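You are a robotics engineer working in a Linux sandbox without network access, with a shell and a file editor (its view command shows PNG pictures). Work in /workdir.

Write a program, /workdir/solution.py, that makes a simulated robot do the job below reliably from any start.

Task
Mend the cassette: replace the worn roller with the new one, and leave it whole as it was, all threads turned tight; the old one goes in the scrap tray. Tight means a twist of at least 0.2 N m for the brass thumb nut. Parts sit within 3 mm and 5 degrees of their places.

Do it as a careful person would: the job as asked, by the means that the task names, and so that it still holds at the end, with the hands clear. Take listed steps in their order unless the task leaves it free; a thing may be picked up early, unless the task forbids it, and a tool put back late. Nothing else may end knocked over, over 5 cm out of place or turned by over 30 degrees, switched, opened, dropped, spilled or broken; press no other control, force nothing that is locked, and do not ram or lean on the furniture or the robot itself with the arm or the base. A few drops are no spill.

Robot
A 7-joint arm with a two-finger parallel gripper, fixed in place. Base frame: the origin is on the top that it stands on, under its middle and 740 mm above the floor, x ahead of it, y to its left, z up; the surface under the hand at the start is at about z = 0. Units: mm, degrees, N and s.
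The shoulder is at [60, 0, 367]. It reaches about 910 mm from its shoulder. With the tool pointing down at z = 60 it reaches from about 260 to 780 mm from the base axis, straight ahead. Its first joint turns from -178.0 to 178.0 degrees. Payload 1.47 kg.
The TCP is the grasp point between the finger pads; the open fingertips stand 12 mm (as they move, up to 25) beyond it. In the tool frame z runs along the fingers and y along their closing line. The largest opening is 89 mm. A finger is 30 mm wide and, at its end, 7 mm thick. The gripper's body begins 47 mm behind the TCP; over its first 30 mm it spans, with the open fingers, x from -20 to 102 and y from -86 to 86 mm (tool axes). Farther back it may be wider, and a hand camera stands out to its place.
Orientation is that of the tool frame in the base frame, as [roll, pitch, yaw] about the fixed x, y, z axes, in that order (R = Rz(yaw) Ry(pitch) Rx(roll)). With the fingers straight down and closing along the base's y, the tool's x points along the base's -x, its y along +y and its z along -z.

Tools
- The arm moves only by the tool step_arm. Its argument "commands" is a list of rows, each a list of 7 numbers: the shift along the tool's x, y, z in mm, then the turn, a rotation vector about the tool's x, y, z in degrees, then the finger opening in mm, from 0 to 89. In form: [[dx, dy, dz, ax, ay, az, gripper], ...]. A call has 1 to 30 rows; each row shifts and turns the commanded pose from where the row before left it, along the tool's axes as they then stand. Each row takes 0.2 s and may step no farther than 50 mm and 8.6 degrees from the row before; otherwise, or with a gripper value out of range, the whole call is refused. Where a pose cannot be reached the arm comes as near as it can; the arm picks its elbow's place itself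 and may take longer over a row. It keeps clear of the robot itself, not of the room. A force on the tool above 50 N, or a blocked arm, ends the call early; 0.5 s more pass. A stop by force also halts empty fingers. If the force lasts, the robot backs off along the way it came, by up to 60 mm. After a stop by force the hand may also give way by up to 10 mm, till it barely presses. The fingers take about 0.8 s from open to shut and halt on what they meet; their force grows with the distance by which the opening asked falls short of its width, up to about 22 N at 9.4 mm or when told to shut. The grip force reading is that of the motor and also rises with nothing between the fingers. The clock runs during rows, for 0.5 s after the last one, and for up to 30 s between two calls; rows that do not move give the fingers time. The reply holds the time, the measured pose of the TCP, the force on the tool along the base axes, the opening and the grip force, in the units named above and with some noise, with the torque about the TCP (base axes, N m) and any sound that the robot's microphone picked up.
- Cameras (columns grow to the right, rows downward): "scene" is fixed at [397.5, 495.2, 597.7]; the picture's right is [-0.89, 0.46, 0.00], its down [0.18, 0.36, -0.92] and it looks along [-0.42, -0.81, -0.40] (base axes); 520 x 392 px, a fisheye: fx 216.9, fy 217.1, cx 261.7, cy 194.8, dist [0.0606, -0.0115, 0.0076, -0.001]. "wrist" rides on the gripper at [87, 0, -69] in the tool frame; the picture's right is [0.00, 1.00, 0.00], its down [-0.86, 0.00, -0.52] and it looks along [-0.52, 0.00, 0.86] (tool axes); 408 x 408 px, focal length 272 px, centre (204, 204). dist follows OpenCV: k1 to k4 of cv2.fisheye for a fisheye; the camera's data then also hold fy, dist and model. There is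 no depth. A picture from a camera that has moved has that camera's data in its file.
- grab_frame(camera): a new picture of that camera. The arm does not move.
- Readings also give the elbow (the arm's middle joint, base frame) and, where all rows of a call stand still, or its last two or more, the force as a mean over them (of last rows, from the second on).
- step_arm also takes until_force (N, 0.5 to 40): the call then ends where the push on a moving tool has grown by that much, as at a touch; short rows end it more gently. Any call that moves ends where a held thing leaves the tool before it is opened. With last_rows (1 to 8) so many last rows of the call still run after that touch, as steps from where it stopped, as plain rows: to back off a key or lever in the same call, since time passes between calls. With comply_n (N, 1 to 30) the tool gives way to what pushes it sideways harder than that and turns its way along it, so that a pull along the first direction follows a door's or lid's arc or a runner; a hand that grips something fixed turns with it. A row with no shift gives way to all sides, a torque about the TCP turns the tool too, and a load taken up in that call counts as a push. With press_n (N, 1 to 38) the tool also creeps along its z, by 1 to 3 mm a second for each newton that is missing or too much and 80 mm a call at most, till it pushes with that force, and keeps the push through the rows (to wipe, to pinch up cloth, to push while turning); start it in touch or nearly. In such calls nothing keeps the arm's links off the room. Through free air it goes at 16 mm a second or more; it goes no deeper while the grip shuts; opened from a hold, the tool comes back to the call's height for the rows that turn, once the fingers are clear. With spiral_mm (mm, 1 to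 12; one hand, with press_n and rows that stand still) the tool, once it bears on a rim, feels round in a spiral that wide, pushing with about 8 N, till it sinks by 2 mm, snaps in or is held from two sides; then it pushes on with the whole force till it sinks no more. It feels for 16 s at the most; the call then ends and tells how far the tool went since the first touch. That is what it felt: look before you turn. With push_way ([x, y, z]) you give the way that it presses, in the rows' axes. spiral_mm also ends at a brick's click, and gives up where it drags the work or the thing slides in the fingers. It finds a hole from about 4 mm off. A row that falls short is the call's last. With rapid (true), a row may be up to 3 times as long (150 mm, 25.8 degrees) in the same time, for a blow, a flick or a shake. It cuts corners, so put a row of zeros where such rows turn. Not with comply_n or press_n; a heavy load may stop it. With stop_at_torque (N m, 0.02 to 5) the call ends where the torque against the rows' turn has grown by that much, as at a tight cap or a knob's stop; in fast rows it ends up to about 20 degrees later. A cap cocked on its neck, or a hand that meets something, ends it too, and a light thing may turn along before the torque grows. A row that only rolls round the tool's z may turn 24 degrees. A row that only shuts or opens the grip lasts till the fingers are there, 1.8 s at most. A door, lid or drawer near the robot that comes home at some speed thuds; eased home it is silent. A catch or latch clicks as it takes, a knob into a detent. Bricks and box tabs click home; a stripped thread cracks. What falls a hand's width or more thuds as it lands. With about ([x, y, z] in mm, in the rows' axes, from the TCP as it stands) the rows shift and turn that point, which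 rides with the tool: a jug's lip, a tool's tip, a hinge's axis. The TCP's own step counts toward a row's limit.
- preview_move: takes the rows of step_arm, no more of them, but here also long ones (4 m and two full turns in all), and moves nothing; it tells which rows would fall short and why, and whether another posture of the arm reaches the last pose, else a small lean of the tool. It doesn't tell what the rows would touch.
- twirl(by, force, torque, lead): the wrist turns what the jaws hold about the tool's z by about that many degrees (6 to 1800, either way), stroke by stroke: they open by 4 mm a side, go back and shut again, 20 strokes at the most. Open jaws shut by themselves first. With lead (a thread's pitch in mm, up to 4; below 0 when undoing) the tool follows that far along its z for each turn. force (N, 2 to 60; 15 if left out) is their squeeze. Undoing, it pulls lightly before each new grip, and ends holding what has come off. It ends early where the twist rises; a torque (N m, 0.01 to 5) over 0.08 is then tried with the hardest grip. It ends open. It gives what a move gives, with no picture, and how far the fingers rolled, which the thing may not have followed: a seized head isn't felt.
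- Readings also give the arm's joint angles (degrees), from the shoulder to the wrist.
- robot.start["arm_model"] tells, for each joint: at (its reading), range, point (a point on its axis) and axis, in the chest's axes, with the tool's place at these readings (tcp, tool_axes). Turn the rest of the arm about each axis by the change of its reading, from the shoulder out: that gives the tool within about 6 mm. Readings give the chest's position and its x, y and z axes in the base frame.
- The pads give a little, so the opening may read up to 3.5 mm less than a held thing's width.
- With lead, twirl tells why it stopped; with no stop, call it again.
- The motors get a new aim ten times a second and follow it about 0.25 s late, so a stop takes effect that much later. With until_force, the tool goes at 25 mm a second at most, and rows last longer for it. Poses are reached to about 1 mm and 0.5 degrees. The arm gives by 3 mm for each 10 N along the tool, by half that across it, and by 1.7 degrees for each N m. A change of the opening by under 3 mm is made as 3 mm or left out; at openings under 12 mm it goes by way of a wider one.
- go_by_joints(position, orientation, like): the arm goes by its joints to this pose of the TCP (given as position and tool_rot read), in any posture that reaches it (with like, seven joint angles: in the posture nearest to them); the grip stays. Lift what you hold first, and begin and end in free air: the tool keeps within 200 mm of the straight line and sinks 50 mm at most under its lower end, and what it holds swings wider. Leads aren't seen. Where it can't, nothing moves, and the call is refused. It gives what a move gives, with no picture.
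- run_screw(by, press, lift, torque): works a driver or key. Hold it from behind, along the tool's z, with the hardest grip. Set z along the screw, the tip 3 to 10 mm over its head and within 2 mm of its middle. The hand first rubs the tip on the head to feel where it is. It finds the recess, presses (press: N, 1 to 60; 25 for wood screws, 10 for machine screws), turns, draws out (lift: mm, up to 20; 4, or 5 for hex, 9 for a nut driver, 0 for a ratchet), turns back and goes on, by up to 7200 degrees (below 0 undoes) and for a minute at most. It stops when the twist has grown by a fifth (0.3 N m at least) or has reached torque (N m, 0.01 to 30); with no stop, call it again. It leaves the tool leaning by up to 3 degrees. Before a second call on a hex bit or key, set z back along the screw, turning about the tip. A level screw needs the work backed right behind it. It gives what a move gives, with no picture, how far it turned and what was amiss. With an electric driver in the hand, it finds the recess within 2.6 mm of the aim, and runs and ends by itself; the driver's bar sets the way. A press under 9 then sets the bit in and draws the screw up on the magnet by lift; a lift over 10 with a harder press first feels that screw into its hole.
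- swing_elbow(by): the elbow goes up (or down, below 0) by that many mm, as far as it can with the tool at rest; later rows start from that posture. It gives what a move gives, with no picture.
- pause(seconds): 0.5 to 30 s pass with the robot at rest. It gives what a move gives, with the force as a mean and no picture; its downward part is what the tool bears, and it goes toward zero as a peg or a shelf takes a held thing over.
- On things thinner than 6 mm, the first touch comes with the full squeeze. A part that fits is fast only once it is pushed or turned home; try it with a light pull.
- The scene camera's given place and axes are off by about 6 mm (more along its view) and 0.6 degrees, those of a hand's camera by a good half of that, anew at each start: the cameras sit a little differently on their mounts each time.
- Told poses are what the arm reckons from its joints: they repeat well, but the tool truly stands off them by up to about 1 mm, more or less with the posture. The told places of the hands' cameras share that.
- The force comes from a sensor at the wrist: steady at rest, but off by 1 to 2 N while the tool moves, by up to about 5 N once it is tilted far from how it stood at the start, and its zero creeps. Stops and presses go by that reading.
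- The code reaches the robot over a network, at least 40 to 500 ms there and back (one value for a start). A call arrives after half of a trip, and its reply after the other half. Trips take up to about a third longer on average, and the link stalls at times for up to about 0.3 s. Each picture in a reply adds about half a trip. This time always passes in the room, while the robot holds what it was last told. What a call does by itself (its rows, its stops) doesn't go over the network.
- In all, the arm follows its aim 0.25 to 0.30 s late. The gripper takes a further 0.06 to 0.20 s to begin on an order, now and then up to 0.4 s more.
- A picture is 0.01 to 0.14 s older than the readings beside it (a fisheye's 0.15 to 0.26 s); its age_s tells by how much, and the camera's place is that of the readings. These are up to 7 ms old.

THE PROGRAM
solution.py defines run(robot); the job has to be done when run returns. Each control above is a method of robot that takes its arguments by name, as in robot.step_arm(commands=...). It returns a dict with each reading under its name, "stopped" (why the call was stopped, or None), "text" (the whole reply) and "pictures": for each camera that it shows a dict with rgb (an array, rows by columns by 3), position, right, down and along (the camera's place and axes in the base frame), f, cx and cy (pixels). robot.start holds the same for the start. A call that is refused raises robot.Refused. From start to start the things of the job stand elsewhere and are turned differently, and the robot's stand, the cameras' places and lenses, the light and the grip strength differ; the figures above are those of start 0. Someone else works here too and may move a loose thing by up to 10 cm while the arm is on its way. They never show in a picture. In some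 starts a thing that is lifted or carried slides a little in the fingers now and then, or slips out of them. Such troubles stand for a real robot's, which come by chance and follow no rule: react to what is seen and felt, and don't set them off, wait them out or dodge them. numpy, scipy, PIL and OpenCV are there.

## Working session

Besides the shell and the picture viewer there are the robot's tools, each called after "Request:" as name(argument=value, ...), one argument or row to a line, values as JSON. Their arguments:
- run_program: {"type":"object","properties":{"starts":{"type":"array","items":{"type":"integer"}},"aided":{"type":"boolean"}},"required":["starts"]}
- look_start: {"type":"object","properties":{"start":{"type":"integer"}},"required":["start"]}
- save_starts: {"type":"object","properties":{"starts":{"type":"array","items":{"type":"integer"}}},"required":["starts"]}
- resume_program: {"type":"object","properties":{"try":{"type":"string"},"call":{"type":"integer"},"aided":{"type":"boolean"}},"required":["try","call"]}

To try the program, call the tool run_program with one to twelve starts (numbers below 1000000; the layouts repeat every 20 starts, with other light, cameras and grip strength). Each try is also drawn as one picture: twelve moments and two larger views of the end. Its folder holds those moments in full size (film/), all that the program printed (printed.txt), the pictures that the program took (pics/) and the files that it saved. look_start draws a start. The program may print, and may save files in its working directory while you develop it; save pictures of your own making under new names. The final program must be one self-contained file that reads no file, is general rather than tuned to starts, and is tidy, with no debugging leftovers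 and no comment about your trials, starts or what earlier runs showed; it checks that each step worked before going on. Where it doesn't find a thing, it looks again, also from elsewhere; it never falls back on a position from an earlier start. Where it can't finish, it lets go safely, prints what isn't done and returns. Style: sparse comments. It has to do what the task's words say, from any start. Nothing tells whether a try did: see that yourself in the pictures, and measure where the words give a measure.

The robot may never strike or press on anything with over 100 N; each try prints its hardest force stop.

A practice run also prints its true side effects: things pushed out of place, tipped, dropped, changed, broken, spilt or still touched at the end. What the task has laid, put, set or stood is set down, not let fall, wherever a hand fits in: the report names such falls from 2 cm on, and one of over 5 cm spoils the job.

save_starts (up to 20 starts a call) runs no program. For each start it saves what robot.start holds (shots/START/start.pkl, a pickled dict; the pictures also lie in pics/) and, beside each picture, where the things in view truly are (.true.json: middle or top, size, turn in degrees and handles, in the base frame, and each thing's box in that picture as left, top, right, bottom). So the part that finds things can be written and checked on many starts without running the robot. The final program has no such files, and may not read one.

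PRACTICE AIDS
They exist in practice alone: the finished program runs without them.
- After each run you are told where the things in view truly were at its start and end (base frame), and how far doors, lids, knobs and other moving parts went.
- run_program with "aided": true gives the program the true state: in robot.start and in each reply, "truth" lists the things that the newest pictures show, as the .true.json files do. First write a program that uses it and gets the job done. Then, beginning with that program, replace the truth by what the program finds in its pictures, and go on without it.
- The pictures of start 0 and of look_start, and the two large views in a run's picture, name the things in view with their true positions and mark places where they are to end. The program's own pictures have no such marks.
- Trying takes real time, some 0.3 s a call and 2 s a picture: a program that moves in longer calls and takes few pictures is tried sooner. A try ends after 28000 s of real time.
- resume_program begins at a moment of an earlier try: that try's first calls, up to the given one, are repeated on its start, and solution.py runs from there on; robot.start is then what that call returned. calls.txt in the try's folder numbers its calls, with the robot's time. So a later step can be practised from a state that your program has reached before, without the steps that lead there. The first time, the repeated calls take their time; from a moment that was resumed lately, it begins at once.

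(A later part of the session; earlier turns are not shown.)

```bash
cd /workdir && head -c 29000 src/d_job.py
```

```text
SURVEY_Z, SEARCH_Z, NEAR_Z, LOOK_Z, EMPTY_Z = 420.0, 300.0, 200.0, 160.0, 122.0
OVER_CASSETTE, OVER_WALL, OVER_RIM, LANE_Y = 82.0, 60.0, 49.0, 95.0
HAND = np.array([(110, -25, -70), (110, 25, -70), (60, -50, -70), (60, 50, -70),
                 (0, -88, -60), (0, 88, -60), (-30, 0, -60), (0, 0, -250)])
NUDGES = [(0, 0), (-1.3, 0), (1.3, 0), (0, 1.3), (0, -1.3), (-1.5, 1.5), (1.5, -1.5), (-1.5, -1.5), (1.5, 1.5)]
STROKE, THREAD, THREAD_PITCH, TIGHT = 288.0, 6.0, 1.0, 0.2


def held_pose(x, z, pitch=0.0, roll=0.0):
    """A part's pose in the tool frame."""
    return pose((x, 0, z), (0, pitch, 0)) @ pose(turn=(180 + roll, 0, 0))


def finger_points(opening):
    """Points on the underside of the fingers and their links, in the tool frame."""
    pad, link = opening / 2, 40 + 0.3 * opening
    ys = np.arange(pad, link + 22, 4)
    zs = np.interp(ys, (pad + 8, pad + 15, pad + 16, min(pad + 24, link - 1), link, link + 22),
                   (SHUT_TIP, 10, -20, -28, -35, -45))
    return np.array([(x, side * y, z) for x in range(-15, 16, 6) for side in (-1, 1) for y, z in zip(ys, zs)])


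def between_pads(kind, frame):
    """The shifts and the pitch that the pads leave to a part given in the tool frame."""
    along = frame[:3, kind.axis]
    pitch = np.degrees(np.arctan2(-along[2], along[0])) - (90 if kind is NUT else 0)
    return frame[0, 3], frame[2, 3], wrap(pitch + 20, 180) - 20


class Job:
    def __init__(self, robot):
        self.robot, self.arm = robot, Arm(robot)
        self.camera = self.cassette = self.ground = self.held = self.slot = self.free_side = None
        self.nuts, self.bars, self.parts, self.places, self.twists = [], [], [], {}, {}
        self.worn, self.new, self.tray = Part('worn roller', WORN), Part('new roller', ROLLER), Part('tray', TRAY)

    @property
    def table(self):
        return self.cassette[2, 3]

    def local(self, frame):
        return apply(inverse(self.cassette), frame[:3, 3])

    def on_cassette(self, frame, margin=0.0):
        return (np.abs(self.local(frame)[:2]) < np.add(CASSETTE_HALF, margin)).all()

    def others(self, part):
        return [other for other in self.parts if other is not part and other.frame is not None]

    def room_at(self, frame):
        return self.ground.at(self.ground.room, frame[None, :3, 3])[0]

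    # Looking

    def picture(self):
        return self.robot.grab_frame(camera='wrist')['pictures']['wrist']

    def look_from(self, tool):
        self.arm.grip(OPEN)
        self.travel(tool)
        return View(self.picture(), self.camera)

    def pictures_around(self):
        pictures = []
        for angle in np.array([135, 45, -45, -135]) * (1 if self.arm.wrist_angle > 0 else -1):
            self.arm.roll_to(angle)
            pictures.append(self.picture())
        return pictures

    def look_around(self, place, z):
        self.arm.grip(OPEN)
        post = flat(*SHOULDER[:2], z, azimuth(place)) @ pose((np.clip(apart(place, pose(SHOULDER)), 270, 720), 0, 0))
        self.travel(within_reach(post @ flat(0, 0, 0, -np.clip(self.arm.wrist_angle, -100, 100)) @ FLIP))
        return [View(picture, self.camera) for picture in self.pictures_around()]

    def look_along(self, cassette, z):
        return [self.look_from(self.best_tool(cassette @ flat(x, 0, z), (90, -90))) for x in (-70, 70)]

    def survey(self):
        """Finds the cassette and calibrates the camera on it; gives the wide and the close views."""
        arm = self.arm
        arm.grip(OPEN)
        arm.go(within_reach(at_height(arm.aim, SURVEY_Z)))
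        pictures = self.pictures_around()
        self.camera = Camera(pictures)
        wide = [View(picture, self.camera) for picture in pictures]
        score, cassette = find_cassette(wide)
        bearings = sorted(range(-100, 101, 50), key=lambda bearing: abs(bearing - azimuth(arm.aim)))
        while score < 0.6:
            if not bearings:
                raise Failed('the cassette was not found')
            wide += self.look_around(flat(*SHOULDER, bearings.pop(0)) @ pose((420, 0, 0)), SURVEY_Z)
            score, cassette = find_cassette(wide)
        wide += self.look_around(cassette, SURVEY_Z)
        cassette = find_cassette(wide)[1]
        close = []
        for z in (170, 200, 230):
            close += self.look_around(cassette, z) + self.look_along(cassette, z)
            self.cassette = calibrate(close, self.camera, cassette)
            if self.cassette is not None:
                self.cassette = calibrate(close, self.camera, at_height(self.cassette, self.touch_nut()))
            if self.cassette is not None:
                return wide, close
        raise Failed('the pins and studs of the cassette were not seen')

    def touch_nut(self):
        """The table's height, from a touch on a nut with shut fingers."""
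        top = self.best_tool(self.cassette @ flat(0, BAR_Y, NUT_TOP + SHUT_TIP), (0, 180))
        self.arm.grip(0)
        self.travel(raised(top, 40))
        if not (self.arm.feel(raised(top, 6), 3) or self.arm.feel(raised(top, -20), 1)):
            raise Failed('no nut was felt where it was seen')
        height = self.arm.pose[2, 3] - SHUT_TIP - NUT_TOP
        self.arm.go(raised(top, 40))
        return height

    def no_other(self, part, frame):
        return all(np.linalg.norm((frame - other.frame)[:3, 3]) > 12
                   for other in self.others(part) if other.kind.body is part.kind.body)

    def spot(self, part, views, near, radius):
        """The part's pose if it lies flat on the table."""
        return locate(part.kind, views, at_height(near, self.table), radius,
                      lambda frame: not self.on_cassette(frame) and self.no_other(part, frame))

    def sight(self, part, views, near):
        """The part's pose however it lies."""
        if part.kind is TRAY:
            return self.spot(part, views, near, 300)
        known = [other.body for other in self.others(part)]
        return locate_anyhow(part.kind, views, at_height(near, self.table), 150 + part.kind.half[0], known,
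                             lambda frame: self.room_at(frame) > -25 and self.no_other(part, frame))

    def search(self, part):
        """Looks for a part from higher up, first where it last was and then all round."""
        last = self.cassette if part.frame is None else part.frame
        posts = [self.cassette @ flat(x, y, 0) for x in (0, 220, -220, 440, -440) for y in (0, -180, 180, -360, 360)]
        posts = [post for post in posts if 230 < apart(post, pose(SHOULDER)) < 740 and self.room_at(post) > 0]
        for post in [last] + sorted(posts, key=lambda post: apart(post, last)):
            views = self.look_around(post, self.table + SEARCH_Z)
            frame = self.spot(part, views, post, 400)
            if frame is None:
                frame = self.sight(part, views, post)
            if frame is not None:
                return frame
        raise Failed('the %s was not found' % part.name)

    def lies_flat(self, part):
        top = part.body[:, 2].max() - self.table
        return abs(top - 2 * part.kind.rest) < 2.5 and not self.on_cassette(part.frame)

    def find(self, part):
        """Updates the part's pose from close by and gives the last view, or None if it is not there."""
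        for _ in range(5):
            expected, frame = part.frame, None
            if self.lies_flat(part):
                z = self.table + (220 if part.kind is TRAY else LOOK_Z)
                views = [self.look_from(within_reach(at_height(self.plan_grip(part, expected)[0], z)))]
                frame = self.spot(part, views, expected, 150)
            if frame is None:
                views = self.look_around(expected, self.table + (NEAR_Z if self.room_at(expected) > 70 else SEARCH_Z))
                frame = self.sight(part, views, expected)
            if frame is None:
                return None
            part.frame = frame
            if apart(frame, expected) < (20 if len(views) == 1 else 60):
                return views[-1]
        return None

    # Moving

    def crowding(self, tool):
        """How near the hand comes to the big things and, where it is low, to the cassette."""
        if self.ground is None:
            return 0.0
        points = apply(tool, HAND)
        low = points[:, 2] < self.table + 105
        return (np.maximum(40 - self.ground.at(self.ground.room, points), 0).sum()
                + np.maximum(-self.ground.at(self.ground.from_cassette, points), 0)[low].sum() * 0.2)

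    def inconvenience(self, tool):
        wrist = abs(self.arm.wrist_angle_at(tool))
        turning = abs(wrap(yaw_of(tool) - yaw_of(self.arm.aim)))
        stretch = abs(np.hypot(*wrist_of(tool)[:2]) - 400)
        return 0.03 * (wrist + turning) + 2 * max(wrist - 125, 0) + 0.2 * stretch + self.crowding(tool)

    def best_tool(self, frame, turns, held=FLIP):
        """Of the tool poses that put a held part at the frame, turned so, the most convenient."""
        tools = [frame @ flat(0, 0, 0, turn) @ inverse(held) for turn in turns]
        return within_reach(min(tools, key=self.inconvenience), frame)

    def hang(self, tool):
        """How far the load reaches below the TCP."""
        return tool[2, 3] - apply(tool @ held_pose(*self.held), self.arm.load.kind.body)[:, 2].min()

    def clear_height(self, goal):
        """The least height for the way to the goal. Rollers pass low over the wall at their slot."""
        arm = self.arm
        if arm.load is None:
            return self.table + EMPTY_Z
        way = np.linspace(self.local(arm.aim), self.local(goal), 30)[:, :2]
        over = (np.abs(way) < np.add(CASSETTE_HALF, 30)).all(axis=1) & (np.abs(way[:, 0] - self.slot) > 12)
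        low = arm.load.kind.body is TREAD and not over.any()
        return self.table + (OVER_WALL if low else OVER_CASSETTE) + self.hang(arm.aim)

    def above(self, goal):
        return within_reach(at_height(goal, self.clear_height(goal)))

    def travel(self, goal):
        """Rises, crosses and sinks to the goal; past big things it goes by the cassette's line."""
        arm = self.arm
        height = max(arm.aim[2, 3], goal[2, 3], 0 if self.cassette is None else self.clear_height(goal))
        if apart(goal, arm.aim) > 6 or abs(wrap(yaw_of(goal) - yaw_of(arm.aim))) > 5:
            if height > arm.aim[2, 3] + 3:
                arm.go(within_reach(at_height(arm.aim, height)))
            if arm.load is None:
                arm.untwist()
            if height < SEARCH_Z - 20 and self.is_tight(goal):
                height = max(height, self.clear_height(self.cassette @ flat(-self.slot, 0, 0)))
                arm.go(within_reach(at_height(arm.aim, height)))
                for end in (arm.aim, goal):
                    if abs(self.local(end)[1]) > 60:
                        arm.go(within_reach(at_height(pose(-self.local(end)[1] * self.cassette[:3, 1]) @ end, height)))
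            if height > goal[2, 3] + 3:
                arm.go(within_reach(at_height(goal, height)))
        arm.go(goal)

    def is_tight(self, goal):
        """Whether the straight way takes the hand nearer to big things than it is at either end."""
        if self.ground is None:
            return False
        room = [self.ground.at(self.ground.room, apply(tool, HAND)).min()
                for tool in [self.arm.aim] + self.arm.path(goal, 20)]
        return min(room) < min(room[0], room[-1], 20) - 10

    def rise(self):
        """Draws back along the fingers."""
        aim = self.arm.aim
        self.arm.go(aim @ pose((0, 0, max(self.clear_height(aim) - aim[2, 3], 0) / aim[2, 2])))

    # Picking up

    def heights(self, part, points):
        """The height of what is known to stand at these points, the part itself apart."""
        slots = [slot for slot in SLOTS if slot != self.slot]
        heights = self.table + cassette_height(apply(inverse(self.cassette), points), slots)
        for other in self.others(part):
            offsets = apply(inverse(flat(*other.frame[:3, 3], yaw_of(other.frame))), points)[:, :2]
            heights[(np.abs(offsets) < other.kind.half).all(axis=1)] = other.body[:, 2].max()
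        return heights

    def blockage(self, part, tool, opening):
        """How far above this pose the fingers would be held up."""
        points = apply(tool, finger_points(opening))
        return max((self.heights(part, points) - points[:, 2]).max(), 0.0)

    def plan_grip(self, part, frame, view=None):
        """The best tool pose and opening to take the part from above when it lies so."""
        kind = part.kind
        along = frame[:3, kind.axis]
        headings = np.degrees(np.arctan2(along[1], along[0])) + np.array([0, 180])
        if abs(along[2]) > 0.96:
            headings = yaw_of(self.cassette) + np.arange(0, 360, 15)
        shifts = np.array([0, 1, -1, 2, -2]) * (30 if kind is BAR else 4)

        def cost(option):
            tool, opening, shift = option
            unknown = 0.0
            if view is not None and self.lies_flat(part):
                feet = apply(tool, grid((-15, -5, 5, 15), (-1, 1), 0) * (1, opening / 2 + 4, 0))
                feet[:, 2] = self.table + 4
                unknown = sample(view.mask['thing'], view.project(feet)[None]).sum()
            camera_down = between_pads(kind, inverse(tool) @ frame)[2] > 20
            return (60 * min(self.blockage(part, tool, opening), 12) + 12 * unknown + 150 * camera_down
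                    + 25 * (shift != 0) + 0.5 * abs(shift) - 5 * opening + self.inconvenience(tool))

        options = []
        for heading in headings:
            for shift in shifts:
                middle = (frame if kind is BAR else flat(*frame[:3, 3], heading)) @ pose((shift, 0, 0))
                tool = flat(*middle[:3, 3], heading) @ inverse(held_pose(0, kind.hold))
                options += [(tool, kind.width + slack, shift) for slack in (12, 5)]
        tool, opening, _ = min(options, key=cost)
        return within_reach(tool, frame), opening

    def drag(self, part):
        """Draws the part under the shut fingertips to where there is room to grip it."""
        arm, body = self.arm, part.body

        def cost(shift):
            climb = (self.heights(part, body + shift) - np.maximum(self.heights(part, body), body[:, 2].min())).max()
            left = self.blockage(part, *self.plan_grip(part, pose(shift) @ part.frame))
            return max(climb, 0) + left - 0.01 * self.room_at(pose(shift) @ part.frame) + 0.02 * np.linalg.norm(shift)

        ways = ring(1, 0, count=8) @ self.cassette[:3, :3].T
        shift = min((length * way for length in (12, 32) for way in ways), key=cost)
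        top = flat(*part.frame[:2, 3], body[:, 2].max() + SHUT_TIP, yaw_of(self.cassette))
        tool = min((top @ flat(*offset, turn) @ FLIP for offset in grid((0, -12, 12), (0, -12, 12), 0)
                    for turn in range(0, 360, 90)),
                   key=lambda tool: 60 * self.blockage(part, tool, 0) + 5 * apart(tool, top) + self.inconvenience(tool))
        arm.grip(0)
        self.travel(self.above(tool))
        if arm.feel(raised(tool, 10), 5, 5) or arm.feel(raised(tool, -8), 2, 3):
            arm.run([[*shift @ arm.aim[:3, :3] / 8, 0, 0, 0, 0]] * 8, press_n=4)
            arm.aim, part.frame = arm.pose, pose(shift) @ part.frame
        self.rise()

    def close_on(self, part, tool, opening):
        """Grips the part from above; False if something was in the way or the width is wrong."""
        arm, kind = self.arm, part.kind
        arm.grip(opening)
        self.travel(within_reach(at_height(tool, max(self.table + EMPTY_Z, tool[2, 3] + 30))))
        if arm.feel(raised(tool, 12), 5, 5) or arm.feel(tool, 2, 5):
            arm.go(raised(arm.aim, 1))
        if arm.aim[2, 3] - tool[2, 3] < min(kind.rest, 6):
            arm.grip(0)
            width = arm.reading['width']
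            x, z, pitch = between_pads(kind, inverse(arm.pose) @ part.frame)
            if abs(width - kind.width) < 2.5:
                self.held = x, z, pitch, 0.0
                return True
            if abs(width - 2 * kind.rest) < 2.5:
                self.held = x, z, pitch * (kind is BAR), 90.0
                return True
            arm.grip(opening)
        self.rise()
        return False

    def lift(self, part):
        """Lifts the gripped part; lets it be and gives False if it is caught on something."""
        arm, start = self.arm, self.arm.aim.copy()
        arm.load, arm.load_width = part, arm.reading['width']
        caught = self.on_cassette(part.frame, 30) and arm.feel(raised(start, part.kind.engage + 4), 3, 10)
        if caught:
            arm.feel(start)
            self.let_go()
        else:
            self.rise()
        return not caught

    def take_from_seat(self, part):
        if part.kind is NUT:
            return self.unscrew(part)
        tool = self.best_tool(raised(part.seat, part.kind.hold), (0, 180))
        return self.close_on(part, tool, part.kind.width + 12) and self.lift(part)

    def pick_up(self, part):
        """Takes the part from wherever it is. One that was lost over its seat may have fallen in."""
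        felt, misses = False, 0
        for _ in range(10):
            if part.frame is part.seat:
                if self.take_from_seat(part):
                    return
                part.frame, felt = part.seat.copy(), True
                continue
            view = self.find(part)
            if view is None:
                part.frame = part.seat if apart(part.frame, part.seat) < 45 and not felt else self.search(part)
                continue
            grip = self.plan_grip(part, part.frame, view)
            if misses == 2 or (misses == 0 and self.blockage(part, *grip) > 5):
                self.drag(part)
            elif self.close_on(part, *grip) and self.lift(part):
                return
            misses = (misses + 1) % 3
        raise Failed('the %s could not be picked up' % part.name)

    def held_well(self, part):
        return (np.abs(np.subtract(self.held, (0, part.kind.hold, 0, 0))) < (*part.kind.play, 1)).all()

    def measure_held(self, part):
        """Updates the part's place between the pads from a picture; False if it is not clear."""
        kind, tool = part.kind, self.arm.pose
        x, z, pitch, roll = self.held
        if roll or abs(pitch) > 25 or abs(x) > 20:
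            return False
        view = View(self.picture(), self.camera, np.zeros_like(self.camera.fingers))
        outlines = kind.outlines + list(kind.marks)

        def fit(start, leeway):
            frame, met = fit_outlines([view], outlines, tool @ held_pose(*start), leeway, (9, 6, 4, 2.5, 2))
            return between_pads(kind, inverse(tool) @ frame), met

        def good(met):
            return met[1] > 0.8 if kind.body is TREAD else met[0] > 0.4 and met[1] > 0.35 and met.sum() > 1.4

        held, met = fit(self.held, (3, 1, 3, 0, 3, 1))
        if not good(met):
            starts = [(x + dx, z + dz, pitch + dp) for dx in (0, -5, 5) for dz in (0, 5, 10) for dp in (0, -10, 10)]
            held, met = max((fit(start, (4, 1, 4, 0, 8, 1)) for start in starts), key=lambda result: result[1].sum())
        if not good(met):
            return False
        if abs(held[1] - z) < 1.5 and abs(held[2] - pitch) < (1 if kind is BAR else 4):
            held = fit(self.held, (3, 1, 0, 0, 0, 1))[0]
        self.held = (*held, 0.0)
        return True

    # Putting

    def let_go(self):
        self.arm.load = None
        self.arm.grip(self.arm.load_width + 11)
        self.rise()

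    def lower(self, part, tool, floor):
        """Lowers the part until it rests on the floor and lets go; False if something is in the way."""
        arm = self.arm
        doubt = 7 if self.measure_held(part) else 20
        tool = at_height(tool, floor + self.hang(tool))
        touched = arm.feel(raised(tool, doubt + 8), 5) or arm.feel(raised(tool, -doubt - 3))
        if not touched or arm.pose[2, 3] - tool[2, 3] > doubt:
            self.rise()
            return False
        rests = arm.pose @ held_pose(*self.held)
        part.frame = flat(*rests[:2, 3], floor + part.kind.rest, yaw_of(rests))
        self.let_go()
        return True

    def free_place(self, part, near, avoid=()):
        reserved = [Part(other.name, other.kind, frame) for other, frame in self.places.items() if other is not part]
        return self.ground.place_for(part.kind, near, self.others(part) + reserved + list(avoid))

    def park(self, part):
        """Sets the part down on bare mat. One that is held askew is tipped so that it falls flat."""
        blocked = []
        for _ in range(3):
            if blocked or part not in self.places:
                self.places[part] = self.free_place(part, self.arm.aim, blocked)
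            self.measure_held(part)
            x, z, pitch, roll = self.held
            turns = (0, 180) if part.kind is BAR else range(0, 360, 30)
            tool = self.best_tool(self.places[part], turns, held_pose(x, z, np.clip(pitch, -38, 15), min(roll, 35)))
            self.travel(self.above(tool))
            if self.lower(part, tool, self.table):
                return True
            blocked.append(Part(part.name, part.kind, self.places[part]))
        raise Failed('the %s could not be put down' % part.name)

    def insert(self, part):
        """Lowers the held part into its seat, feeling round if it is blocked; True once it is in."""
        arm, kind = self.arm, part.kind
        if not self.held_well(part):
            return False
        tool = self.best_tool(part.seat, range(0, 360, 30) if kind is NUT else (0, 180), held_pose(*self.held))
        seat = flat(*part.seat[:2, 3], part.seat[2, 3] + THREAD * (kind is NUT), yaw_of(tool))
        aside = self.local(arm.aim)[1]
        gate = pose(np.copysign(LANE_Y, aside) * self.cassette[:3, 1]) @ tool
        if kind is ROLLER and abs(aside) > LANE_Y - 10 and self.crowding(self.above(gate)) < 40 and not self.is_tight(gate):
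            self.travel(self.above(gate))
        self.travel(self.above(tool))
        for dx, dy in NUDGES:
            if not (self.measure_held(part) and self.held_well(part)):
                break
            trial = seat @ pose((dx, dy, 0)) @ inverse(held_pose(*self.held))
            arm.go(raised(trial, kind.engage + 4))
            arm.feel(raised(trial, -3), 1.2, 4)
            if arm.pose[2, 3] - trial[2, 3] < 2.5:
                part.frame = part.seat
                return True
            arm.go(at_height(arm.aim, trial[2, 3] + kind.engage + 4))
        self.rise()
        return False

    def seat(self, part):
        done = self.insert(part)
        if done:
            self.let_go()
        return done

    def lay_in_tray(self, roller):
        """Takes the roller round by the cassette's free side and sets it down in the tray."""
        arm = self.arm
        self.measure_held(roller)
        x, z, _, _ = self.held
        tool = self.best_tool(self.tray.frame, range(0, 360, 90), held_pose(x, z))
        for frame in (arm.aim, tool):
            shift = self.free_side * LANE_Y - self.local(frame)[1]
            lane = pose(shift * self.cassette[:3, 1]) @ frame
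            if shift * self.free_side > 0 and self.room_at(lane) > 70:
                self.travel(self.above(lane))
        if apart(tool, arm.aim) > 150:
            self.travel(self.above(tool))
        arm.go(at_height(tool, self.table + OVER_RIM + self.hang(tool)))
        return self.lower(roller, tool, self.table + TRAY_FLOOR)

    def attempt(self, part, put):
        """Picks the part up and puts it; False if it had to be parked instead or slipped out."""
        arm = self.arm
        try:
            self.pick_up(part)
            if put(part):
                return True
            self.park(part)
        except Dropped:
            part.frame = raised(arm.pose @ held_pose(*self.held), 10)
            self.let_go()
        return False

    def bring(self, part, put):
        if not any(self.attempt(part, put) for _ in range(8)):
            raise Failed('the %s could not be brought to its place' % part.name)

    # Threads

    def centre_on(self, nut, height):
        """Sets the open fingers round the nut on its stud; False if something is in the way."""
        self.arm.grip(NUT.width + 11)
        self.arm.raise_elbow()
        tool = flat(*nut.seat[:2, 3], nut.seat[2, 3] + height + NUT.hold, yaw_of(self.arm.aim)) @ FLIP
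        return not self.arm.feel(tool, 2, 6)

    def has_nut(self):
        return abs(self.arm.reading['width'] - NUT.width) < 3

    def unscrew(self, nut):
        """Undoes the nut, with a light pull after each stroke, and lifts it off; False if it is not there."""
        arm, height = self.arm, 0.0
        arm.grip(NUT.width + 11)
        self.travel(self.above(self.best_tool(nut.seat, range(0, 360, 30))))
        for _ in range(16):
            if not self.centre_on(nut, height):
                break
            unloaded = arm.force[2]
            rows = arm.roll_rows(STROKE / 2 - arm.wrist_angle) + arm.grip_rows(0) + arm.roll_rows(-STROKE)
            arm.run(rows + arm.shift_rows(-3.2) + arm.shift_rows(0, 2))
            if not self.has_nut():
                break
            height = min(height + THREAD_PITCH * STROKE / 360, THREAD + 0.4)
            self.held = (0.0, NUT.hold + height - THREAD, 0.0, 0.0)
            if arm.force[2] - unloaded > -3.5:
                if self.lift(nut):
                    return True
            else:
                arm.run(arm.shift_rows(arm.aim[2, 3] - nut.seat[2, 3] - NUT.hold - height) + arm.grip_rows(NUT.width + 11))
        arm.grip(NUT.width + 11)
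        self.rise()
        return False

    def screw_on(self, nut):
        """Starts the held nut on its stud, runs it down and tightens it; False if it does not run true."""
        arm, height, tries = self.arm, THREAD, 0
        if not self.insert(nut):
            return False
        arm.load, self.twists[nut] = None, 0.0
        for _ in range(16):
            self.centre_on(nut, height)
            arm.roll_to(-STROKE / 2)
            stopped = arm.run(arm.grip_rows(0) + arm.shift_rows(1.0) + arm.roll_rows(STROKE, 12), stop_at_torque=0.1)
            if not self.has_nut():
                raise Dropped()
            height = max(height - THREAD_PITCH * STROKE / 360, 0.0)
            if stopped:
                self.twists[nut] = max(self.twists[nut], self.tighten(nut, height))
                tries += 1
            if self.twists[nut] > TIGHT + 0.04:
                break
        self.let_go()
        if tries and height < 2:
            return True
        self.pick_up(nut)
        return False

    def tighten(self, nut, height):
        """Turns in small steps and gives the greatest twist; it comes in waves as the pads creep."""
        arm = self.arm
        self.centre_on(nut, height)
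        arm.roll_to(np.clip(arm.wrist_angle, -100, 60))
        unloaded, peak = arm.reading['moment'][2], 0.0
        arm.grip(0)
        for _ in range(36):
            arm.run(arm.roll_rows(2))
            peak = max(peak, arm.reading['moment'][2] - unloaded)
            if peak > TIGHT + 0.08:
                break
        return peak

    # The steps

    def look_over(self):
        wide, close = self.survey()
        cassette = self.cassette
        self.ground = Ground(wide, cassette)
        self.slot = worn_slot(close, cassette)
        if self.slot is None:
            raise Failed('no roller looks worn')
        self.free_side = max((1, -1), key=lambda side: self.room_at(cassette @ flat(0, side * 130, 0)))
        for y in (self.free_side * BAR_Y, -self.free_side * BAR_Y):
            self.nuts.append(Part('thumb nut', NUT, seat=cassette @ flat(0, y, NUT_TOP - NUT.rest)))
            self.bars.append(Part('keeper bar', BAR, seat=cassette @ flat(0, y, BAR_TOP - BAR.rest)))
        self.worn.seat = self.new.seat = cassette @ flat(self.slot, 0, AXLE_Z, 90)
        self.parts = self.nuts + self.bars + [self.worn]
        for part in self.parts:
            part.frame = part.seat
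        for part in (self.new, self.tray):
            part.frame = self.spot(part, wide, cassette, 550)
            if part.frame is None:
                part.frame = self.search(part)
            self.parts.append(part)
        for part in self.bars[::-1] + self.nuts:
            self.places[part] = self.free_place(part, cassette @ flat(0, self.free_side * BAR_Y, 0))

    def take_off(self, parts):
        for part in parts:
            self.bring(part, self.park)

    def put_on(self, parts, put):
        for part in parts[::-1]:
            self.bring(part, put)
            self.places.pop(part, None)

    def tray_is_filled(self):
        for _ in range(3):
            view = self.find(self.tray)
            if view is not None:
                inside = Plan(at_height(self.tray.frame, self.table + TRAY_FLOOR + ROLLER_RADIUS), 46, 2.0)
            
```

```bash
cd /workdir && tail -c +28600 src/d_job.py; cat src/z_dev.py; cat lg.sh
```

```text
f.park)

    def put_on(self, parts, put):
        for part in parts[::-1]:
            self.bring(part, put)
            self.places.pop(part, None)

    def tray_is_filled(self):
        for _ in range(3):
            view = self.find(self.tray)
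            if view is not None:
                inside = Plan(at_height(self.tray.frame, self.table + TRAY_FLOOR + ROLLER_RADIUS), 46, 2.0)
                return inside.share([view], 'plain')[0].mean() > 0.1
            self.tray.frame = self.search(self.tray)
        raise Failed('the tray was not found')

    def scrap(self):
        for _ in range(8):
            if self.tray_is_filled() and self.worn.frame is not self.worn.seat:
                self.parts.remove(self.worn)
                return
            self.attempt(self.worn, self.lay_in_tray)
        raise Failed('the worn roller could not be brought to the tray')

    def inspect(self):
        views = self.look_along(self.cassette, NEAR_Z)
        if min(self.twists.values()) < TIGHT:
            raise Failed('a thumb nut took a twist of only %.2f N m' % min(self.twists.values()))
        if not all(any(find_hole(view, self.cassette @ pose(mark), 3) is not None for view in views) for mark in MARKS):
            raise Failed('a bar or nut does not look seated')
        if worn_slot(views, self.cassette) is not None:
            raise Failed('the rollers do not look alike')

    def steps(self):
        return [('find the parts', self.look_over),
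                ('take off the thumb nuts', lambda: self.take_off(self.nuts)),
                ('take off the keeper bars', lambda: self.take_off(self.bars)),
                ('put the worn roller in the tray', self.scrap),
                ('put in the new roller', lambda: self.put_on([self.new], self.seat)),
                ('put back the keeper bars', lambda: self.put_on(self.bars, self.seat)),
                ('screw on the thumb nuts', lambda: self.put_on(self.nuts, self.screw_on)),
                ('check the cassette', self.inspect)]

    def withdraw(self):
        """Puts down what is still held, on bare mat or else right there, and takes the hand clear."""
        arm = self.arm
        with suppress(Failed, Dropped, self.robot.Refused):
            if arm.load is not None:
                self.park(arm.load)
        with suppress(Dropped):
            if arm.load is not None:
                arm.feel(at_height(arm.aim, self.table), 4)
        arm.load = None
        arm.grip(max(arm.opening, min(arm.reading['width'] + 11, OPEN)))
        arm.line(within_reach(at_height(arm.aim, max(arm.aim[2, 3], NEAR_Z))), 25)


def run(robot):
    job = Job(robot)
    steps = job.steps()
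    try:
        while steps:
            steps[0][1]()
            steps.pop(0)
        print('Done. Twists: %.2f and %.2f N m.' % tuple(job.twists.values()))
    except (Failed, robot.Refused) as error:
        print('Stopped: %s. Not done: %s.' % (error, '; '.join(name for name, _ in steps)))
    job.withdraw()


# ---- dev hooks ----
import pickle as _pickle, time as _time, traceback as _tb, sys as _sys
np.set_printoptions(precision=2, suppress=True, linewidth=250)
_LOG = []
_INJECT = {}
_SEED = 0
def _log(*a):
    with open('log.txt', 'a') as f: print(*a, file=f)
class _Spy:
    def __init__(s, robot):
        s._r = robot; s.start = robot.start; s.Refused = robot.Refused; s.calls = [('start', {}, robot.start)]; s.truth = None; s.truths = []
        s.job = None; s.budget = None; s.count = {}; s.rng = np.random.default_rng(int(robot.start['pictures']['wrist']['rgb'].sum()) + _SEED)
    def inject(s, name, kw):
        arm = s.job.arm if s.job else None
        if not _INJECT or arm is None or name != 'step_arm': return None
        if arm.load is None:
            s.budget = None; return None
        if s.budget is None:
            key = (arm.load, s.job.phase); n = s.count.get(key, 0)
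            p = _INJECT.get(arm.load.name.split()[-1], 0) if n == 0 else 0
            s.count[key] = n + 1
            s.budget = (s.rng.uniform(5, 130) if s.job.phase == 'off' or s.rng.random() < 0.3 else -s.rng.uniform(3, 110)) if s.rng.random() < p else 1e9
        rows = kw['commands']; frame = arm.aim.copy()
        for k, row in enumerate(rows):
            before = frame; frame = frame @ pose(row[:3], row[3:6]); length = np.linalg.norm(row[:3])
            if s.budget >= 0:
                hit = s.budget < length; part = s.budget / max(length, 1e-9); s.budget -= length
            else:
                d0, d1 = (np.linalg.norm((f @ held_pose(*s.job.held))[:3, 3] - arm.load.seat[:3, 3]) - 12 for f in (before, frame))
                hit = d1 < -s.budget; part = np.clip((d0 + s.budget) / max(d0 - d1, 1e-9), 0, 1)
            if hit:
                s.budget = 1e9; w = min(arm.load_width + 8, 89)
                k2 = max(k - 1, 0)
                new = rows[:k2] + [r[:6] + [w] for r in rows[k2:k + 2]] + [[0] * 6 + [w]] * 2
                s._r.step_arm(commands=new[:30], **({'until_force': kw['until_force']} if 'until_force' in kw else {}))
                r = dict(s._r.step_arm(commands=[[0, 0, -12, 0, 0, 0, w], [0] * 6 + [w]]))
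                r['width'] = 0.0; r['stopped'] = 'INJECTED drop'; kw.pop('until_force', None)
                _log('INJECT', arm.load.name, s.job.phase, 'at', s.job.local(before @ held_pose(*s.job.held)).round() * (1, s.job.free_side, 1))
                arm.doubt = 1; s.force_told = True
                return r
    def __getattr__(s, name):
        def call(**kw):
            fr = _sys._getframe(1); names = []
            while fr and len(names) < 7:
                if fr.f_code.co_name not in ('run', 'line', '_w', '_arun2', '_sight2', '_put_on2', 'take_from_seat', 'look_over', '<lambda>', 'steps', 'bring', 'attempt', '<genexpr>', '<listcomp>', 'take_off', 'put_on', '<module>') and fr.f_globals is globals(): names.append(fr.f_code.co_name)
                fr = fr.f_back
            r = s.inject(name, kw) or getattr(s._r, name)(**kw)
            keep = dict(r)
            if 'pictures' in r and r['pictures']:
                keep['pictures'] = {k: {**v, 'rgb': cv2.imencode('.png', v['rgb'])[1]} for k, v in r['pictures'].items()}
            s.calls.append((name, kw, keep))
            n = len(s.calls) - 1; where = '<'.join(names)
            if name == 'grab_frame':
                s.truth = r.get('truth'); s.truths = (s.truths + [s.truth or []])[-4:]
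                _log(n, 'PIC', where, [(t['name'][:6], t['centre'], t['yaw'], t['tilt']) for t in (s.truth or []) if 'centre' in t and t['name'].startswith(('brass', 'keeper', 'worn', 'roller')) and t['name'] != 'roller stand' and not (t['name'] == 'roller' and t['centre'][2] == 44)] if 'around' not in where else '')
            elif 'position' in r:
                _log(n, 't%.0f' % r['time'], where, len(kw.get('commands', [])), r['position'], r['tool_rot'], 'F', r.get('mean force', r['wrist_force']), 'M', r['moment'][2], 'w', r['width'], r['grip_force'], 'j', [int(j) for j in r['joint angles']], (r['stopped'] or '')[:110], *[l for l in r['text'].split('\n') if 'sound' in l.lower() or 'heard' in l.lower()])
            else:
                _log(n, name, where, r['text'][:400])
            return r
        return call
def _fmt(x):
    if isinstance(x, np.ndarray) and x.shape == (4, 4): return '<%s y%.1f X%s Z%s>' % (x[:3, 3].round(1), yaw_of(x), x[:3, 0], x[:3, 2]) if x[2, 2] < 0.999 and x[2, 2] > -0.999 else '<%s y%.1f>' % (x[:3, 3].round(1), yaw_of(x))
    if isinstance(x, Part): return x.name
    if isinstance(x, (tuple, list)): return '(' + ','.join(_fmt(y) for y in x[:4]) + ')'
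    if isinstance(x, float): return '%.2f' % x
    return type(x).__name__ if isinstance(x, (View, Kind)) or callable(x) else str(x)
def _wrap(cls, name):
    f = getattr(cls, name)
    def _w(self, *a, **k):
        t = _time.process_time()
        try: r = f(self, *a, **k)
        except Exception as e:
            _log('  ##', name, _fmt(a[:1]), 'RAISED', repr(e)); raise
        _log('  ##', name, _fmt(a[:1]), '->', _fmt(r), 'held', _fmt(getattr(self, 'held', None)), 'cpu %.1f' % (_time.process_time() - t))
        return r
    setattr(cls, name, _w)
for _n in 'touch_nut spot sight search close_on lift measure_held lower insert unscrew screw_on tighten attempt tray_is_filled free_place inspect drag'.split():
    if hasattr(Job, _n): _wrap(Job, _n)
_init = Job.__init__
def _init2(self, robot):
    _init(self, robot); robot.job = self; self.phase = 'off'
Job.__init__ = _init2
_put_on = Job.put_on
def _put_on2(self, *a):
    self.phase = 'on'; return _put_on(self, *a)
Job.put_on = _put_on2
_arun = Arm.run
def _arun2(self, *a, **k):
    try: return _arun(self, *a, **k)
    except Dropped:
        if self.reading['stopped'] == 'INJECTED drop': self.aim = self.pose
        raise
Arm.run = _arun2
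_sight = Job.sight
def _sight2(self, part, views, near):
    r = _sight(self, part, views, near)
    T = [t for t in (self.robot.truth or []) if 'centre' in t and t['name'].split()[-1] == part.name.split()[-1] and (t['name'] == 'worn roller') == (part.kind is WORN)]
    T = [t for t in T if self.no_other(part, pose(t['centre'])) and not (t['name'] == 'roller' and abs(t['centre'][2] - 44) < 1 and abs(self.local(pose(t['centre']))[0] - self.slot) > 20)]
    _log('SIGHT', len(self.robot.calls) - 1, part.name, 'truth', [((self.local(pose(t['centre'])) * (1, self.free_side, 1)).round().tolist(), round(wrap(t['yaw'] - yaw_of(self.cassette))), t['tilt']) for t in T], 'err', None if r is None else min([(r[:3, 3] - t['centre']).round(1).tolist() for t in T] or [[]], key=np.linalg.norm))
    _SIGHTS.append(dict(n=len(self.robot.calls) - 1, name=part.name, near=near, truth=T, mount=self.camera.mount, cassette=self.cassette, slot=self.slot, others=[(o.name, o.frame) for o in self.others(part)], room=self.ground.room.astype(np.float16)))
    return r
_SIGHTS = []
Job.sight = _sight2
_run = run
def run(robot):
    spy = _Spy(robot)
    try:
        _run(spy)
    except Exception:
        _log(_tb.format_exc()); print(_tb.format_exc()[-600:])
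    finally:
        _pickle.dump(spy.calls, open('calls.pkl', 'wb')); _pickle.dump(_SIGHTS, open('sights.pkl', 'wb'))
#!/bin/bash
# lg.sh RUN from to : compact log lines by call number
awk -v a=$2 -v b=${3:-99999} '/^[0-9]+ /{n=$1} n>=a && n<=b' runs/$1/log.txt | sed -E -e 's/ held .* cpu/ cpu/' -e 's/; the commanded pose.*//' -e 's/the force on the tool changed by as much as was asked/TOUCH/' -e 's/(PIC [a-z_<]*) .*/\1/' -e 's/<pick_up//; s/picture<//; s/pictures_around<//' | grep -vE '^[0-9]+ (PIC|t[0-9]+ roll_to<)look_around|^[0-9]+ PIC look_around' | cut -c1-${W:-190}
```

```bash
cd /workdir && cat src/x_exp2.py src/x_exp3.py; cat tl.py t_held.py t_held3.py t_ground.py; ls runs | tail -30
```

```text
def run(robot):
    np.set_printoptions(precision=1, suppress=True, linewidth=200)
    f = open('log.txt', 'w')
    def P(*a): print(*a, file=f, flush=True)
    if 'position' not in robot.start:
        robot.start.update(robot.step_arm(commands=[[0, 0, 0, 0, 0, 0, 89]]))
    arm = Arm(robot)
    cas = flat(360.69, 329.61, 0.7, -0.12)
    def tool(u, v, z, yaw=0): return cas @ flat(u, v, z, yaw) @ FLIP
    def truth():
        return [(t['name'], t['centre'], t['yaw'], t['tilt']) for t in robot.grab_frame(camera='wrist')['truth'] if t['name'].startswith('keeper')]
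    arm.go(tool(0, -130, 200)); P(truth())
    for opening in (0, 30, 39, 66):
        arm.grip(opening)
        out = []
        for z in (80, 70, 60, 50, 42, 35):
            v0 = -(75 + opening / 2)
            arm.go(tool(0, v0, z))
            t = arm.feel(tool(0, -30, z), 2, 3)
            p = apply(inverse(cas), arm.pose[:3, 3])
            out.append((round(p[2], 1), round(-p[1], 1)))
            arm.go(tool(0, v0, z))
        arm.go(tool(0, v0, 100))
        P('PROFILE', opening, out)
    # drag
    arm.grip(0)
    arm.go(tool(0, -82, 100, -90))
    t = arm.feel(tool(0, -82, 20, -90), 2, 3); P('touch', t, arm.pose[:3, 3], arm.force)
    step = inverse(arm.aim)[:3, :3] @ (-cas[:3, 1] * 4)
    arm.run([[*step, 0, 0, 0, 0]] * 6, press_n=5); P(arm.reading['text'])
    arm.go(at_height(arm.aim, 200)); P(truth())
    # posture
    arm.grip(OPEN)
    arm.go(flat(280, 340, 170, 0) @ FLIP)
    for k in range(3):
        for a in (135, 45, -45, -135):
            arm.roll_to(a); P('roll', a, arm.reading['joint angles'], arm.reading['elbow'])
        j = arm.reading['joint angles']; before = arm.reading
        like = [azimuth(arm.aim), j[1], 0, j[3], 0, j[5], j[6]]
        try:
            arm.reading = robot.go_by_joints(position=before['position'], orientation=before['tool_rot'], like=like)
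            P('JOINTS', like, arm.reading['time'] - before['time'], arm.reading['text'].replace('\n', ' | '))
        except robot.Refused as e:
            P('refused', e)
        arm.run(arm.shift_rows(0, 2)); P('after', arm.pose[:3, 3], arm.aim[:3, 3], arm.reading['joint angles'])
        arm.go(flat(280 + 100 * k, 340, 170, yaw_of(arm.aim)) @ FLIP)

def run(robot):
    np.set_printoptions(precision=1, suppress=True, linewidth=200)
    f = open('log.txt', 'w')
    def P(*a): print(*a, file=f, flush=True)
    arm = Arm(robot)
    first = True
    for r in (350, 420, 490, 560, 630):
        az = 15
        base = flat(60, 0, 0, az) @ pose((r, 0, 0))
        line = []
        for heading in (0, 45, 90, 135):
            up = base @ flat(0, 0, 120, heading) @ FLIP
            arm.go(up); arm.untwist()
            res = ''
            for lean in (52, -32):
                goal = base @ flat(0, 0, 0, heading) @ pose(turn=(0, -lean, 0)) @ pose((0, 0, 30)) @ FLIP
                chain = [arm.aim] + arm.path(goal, 42)
                ch = [inverse(a) @ b for a, b in zip(chain, chain[1:])]
                out = robot.preview_move(commands=[[*map(float, c[:3, 3]), *map(float, turn_of(c)), 40.0] for c in ch])
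                if first: P({k: v for k, v in out.items() if k != 'truth'})
                first = False
                P(r, heading, lean, round(arm.wrist_angle), out['text'].replace('\n', ' | ')[:200])
import sys,pickle,time,json,glob; sys.path.insert(0,'src')
import numpy as np,cv2
np.set_printoptions(precision=2,suppress=True,linewidth=200)
def load(run,n):
    b=f'runs/{run}/pics/{n:03d}_wrist'
    d=json.load(open(b+'.json')); d['rgb']=cv2.imread(b+'.png')[...,::-1].copy(); return d
def nums(run): return [int(f.split('/')[-1].split('_')[0]) for f in sorted(glob.glob(f'runs/{run}/pics/*wrist.png'))]
def calls(run):
    c=pickle.load(open(f'runs/{run}/calls.pkl','rb'))
    for _,_,r in c:
        for k,v in (r.get('pictures') or {}).items():
            if v['rgb'].ndim!=3: v['rgb']=cv2.imdecode(v['rgb'],1)
    return c
from tl import *
from clean import *
import re
def camera_of(run):
    c=calls(run); log=open(f'runs/{run}/log.txt').read().split('\n')
    pics=[(i,r['pictures']['wrist']) for i,(n,_,r) in enumerate(c) if n=='grab_frame']
    cam=Camera([p for _,p in pics[:4]])
    end=[int(l.split()[0]) for l in log if 'touch_nut' in l and not l.startswith(' ')][0]
    pre=[View(p,cam) for i,p in pics if i<end]
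    wide=[v for v in pre if v.told[2,3]>400]; close=[v for v in pre if v.told[2,3]<400]
    cas=calibrate(close,cam,find_cassette(wide)[1])
    h=float([l for l in log if '## touch_nut' in l][0].split('->')[1].split()[0])
    cas=calibrate(close,cam,raised(cas,h))
    return c,log,cam,cas
def tool_at(c,i):
    while 'position' not in c[i][2]: i-=1
    r=c[i][2]; f=pose(r['position']); f[:3,:3]=Rotation.from_euler('xyz',r['tool_rot'],degrees=True).as_matrix(); return f
def draw(p,v,fr,outs,K=2,half=110,centre=None):
    c=v.project(fr[:3,3]) if centre is None else np.array(centre,float)
    M=np.float32([[1/K,0,c[0]-half],[0,1/K,c[1]-half]])
    t=cv2.warpAffine(p['rgb'][...,::-1],M,(2*half*K,2*half*K),flags=cv2.WARP_INVERSE_MAP|cv2.INTER_CUBIC).copy()
    t=(255*(t/255)**.7).astype(np.uint8)
    for o in outs:
        e=find_edges(v,fr,o,2)
        if e is None: continue
        for q in (v.project(apply(fr,e[0]))-c+half)*K: cv2.circle(t,(int(round(q[0])),int(round(q[1]))),1,(0,0,255),-1)
        for q,k in zip((e[2]-c+half)*K,e[3]):
            if k>7: cv2.circle(t,(int(round(q[0])),int(round(q[1]))),1,(0,255,0),-1)
    return t
if __name__=='__main__':
    data=[]
    for run in sys.argv[1:]:
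        c,log,cam,cas=camera_of(run)
        for k,l in enumerate(log):
            if 'PIC picture<measure_held' in l:
                i=int(l.split()[0]); name=re.search(r'\((.*?)\)',log[k+1]).group(1)
                prev=[x for x in log[:k] if '##' in x and 'held (' in x][-1]
                held=eval(re.search(r'held (\(.*?\))',prev).group(1))
                data.append(dict(run=run,i=i,name=name,held=held,pic=c[i][2]['pictures']['wrist'],tool=tool_at(c,i),cam=cam,truth=c[i][2].get('truth'),ok='True' in log[k+1]))
    pickle.dump(data,open('tmp/held.pkl','wb')); print(len(data))
from t_held import *
import os
KIND={'thumb nut':NUT,'keeper bar':BAR,'worn roller':WORN,'new roller':ROLLER}
def collect(runs):
    data=[]
    for run in runs:
        try: c,log,cam,cas=camera_of(run)
        except Exception as e: print(run,e); continue
        for k,l in enumerate(log):
            if 'PIC picture<measure_held' in l:
                i=int(l.split()[0]); name=re.search(r'\((.*?)\)',log[k+1]).group(1)
                data.append(dict(run=run,i=i,name=name,pic=c[i][2]['pictures']['wrist'],tool=tool_at(c,i),cam=cam,truth=c[i][2].get('truth'),ok='True' in log[k+1]))
    return data
if __name__=='__main__':
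    old=pickle.load(open('tmp/held3.pkl','rb')) if os.path.exists('tmp/held3.pkl') else []
    data=old+collect([r for r in sys.argv[1:] if r not in {d['run'] for d in old}])
    pickle.dump(data,open('tmp/held3.pkl','wb')); print(len(data))
from t_held import *
def setup(run):
    c,log,cam,cas=camera_of(run)
    end=[int(l.split()[0]) for l in log if 'touch_nut' in l and not l.startswith(' ')][0]
    pre=[View(r['pictures']['wrist'],cam) for i,(n,_,r) in enumerate(c) if n=='grab_frame' and i<end]
    return c,log,cam,cas,[v for v in pre if v.told[2,3]>400],[v for v in pre if v.told[2,3]<400]
if __name__=='__main__':
    ims=[]
    for run in sys.argv[1:]:
        c,log,cam,cas,wide,close=setup(run)
        g=Ground(wide,cas)
        P=Plan(flat(300,200,0),650,2.5)
        pts=P.points.reshape(-1,3)
        room=np.concatenate([g.at(g.room,pts[k:k+30000]) for k in range(0,len(pts),30000)]).reshape(P.x.shape)
        bare=np.concatenate([g.at(g.bare,pts[k:k+30000]) for k in range(0,len(pts),30000)]).reshape(P.x.shape)
        im=np.dstack([bare*120,bare*160+(np.abs(room-50)<2)*90,(room<0)*200]).astype(np.uint8)
        for x in range(-300,901,100):
            for y in range(-400,801,100): cv2.circle(im,(int((x-300+650)/2.5),int((y-200+650)/2.5)),3 if x==0 and y==0 else 1,(255,255,255),-1)
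        im=im[::-1].copy(); cv2.putText(im,run,(5,15),0,.5,(0,255,255)); ims.append(im)
    while len(ims)%2: ims.append(ims[0]*0)
    cv2.imwrite('tmp/m.png',np.vstack([np.hstack(ims[i:i+2]) for i in range(0,len(ims),2)]))
011_start2
011_start3
011_start4
011_start5
011_start6
011_start7
011_start8
011_start9
013_start12
013_start19
014_start0
014_start10
014_start12
014_start15
014_start19
014_start2
014_start5
014_start6
015_start15
015_start4
016_start10
016_start2
016_start5
016_start6
017_start6
018_start10
018_start2
018_start5
018_start6
019_start6
```

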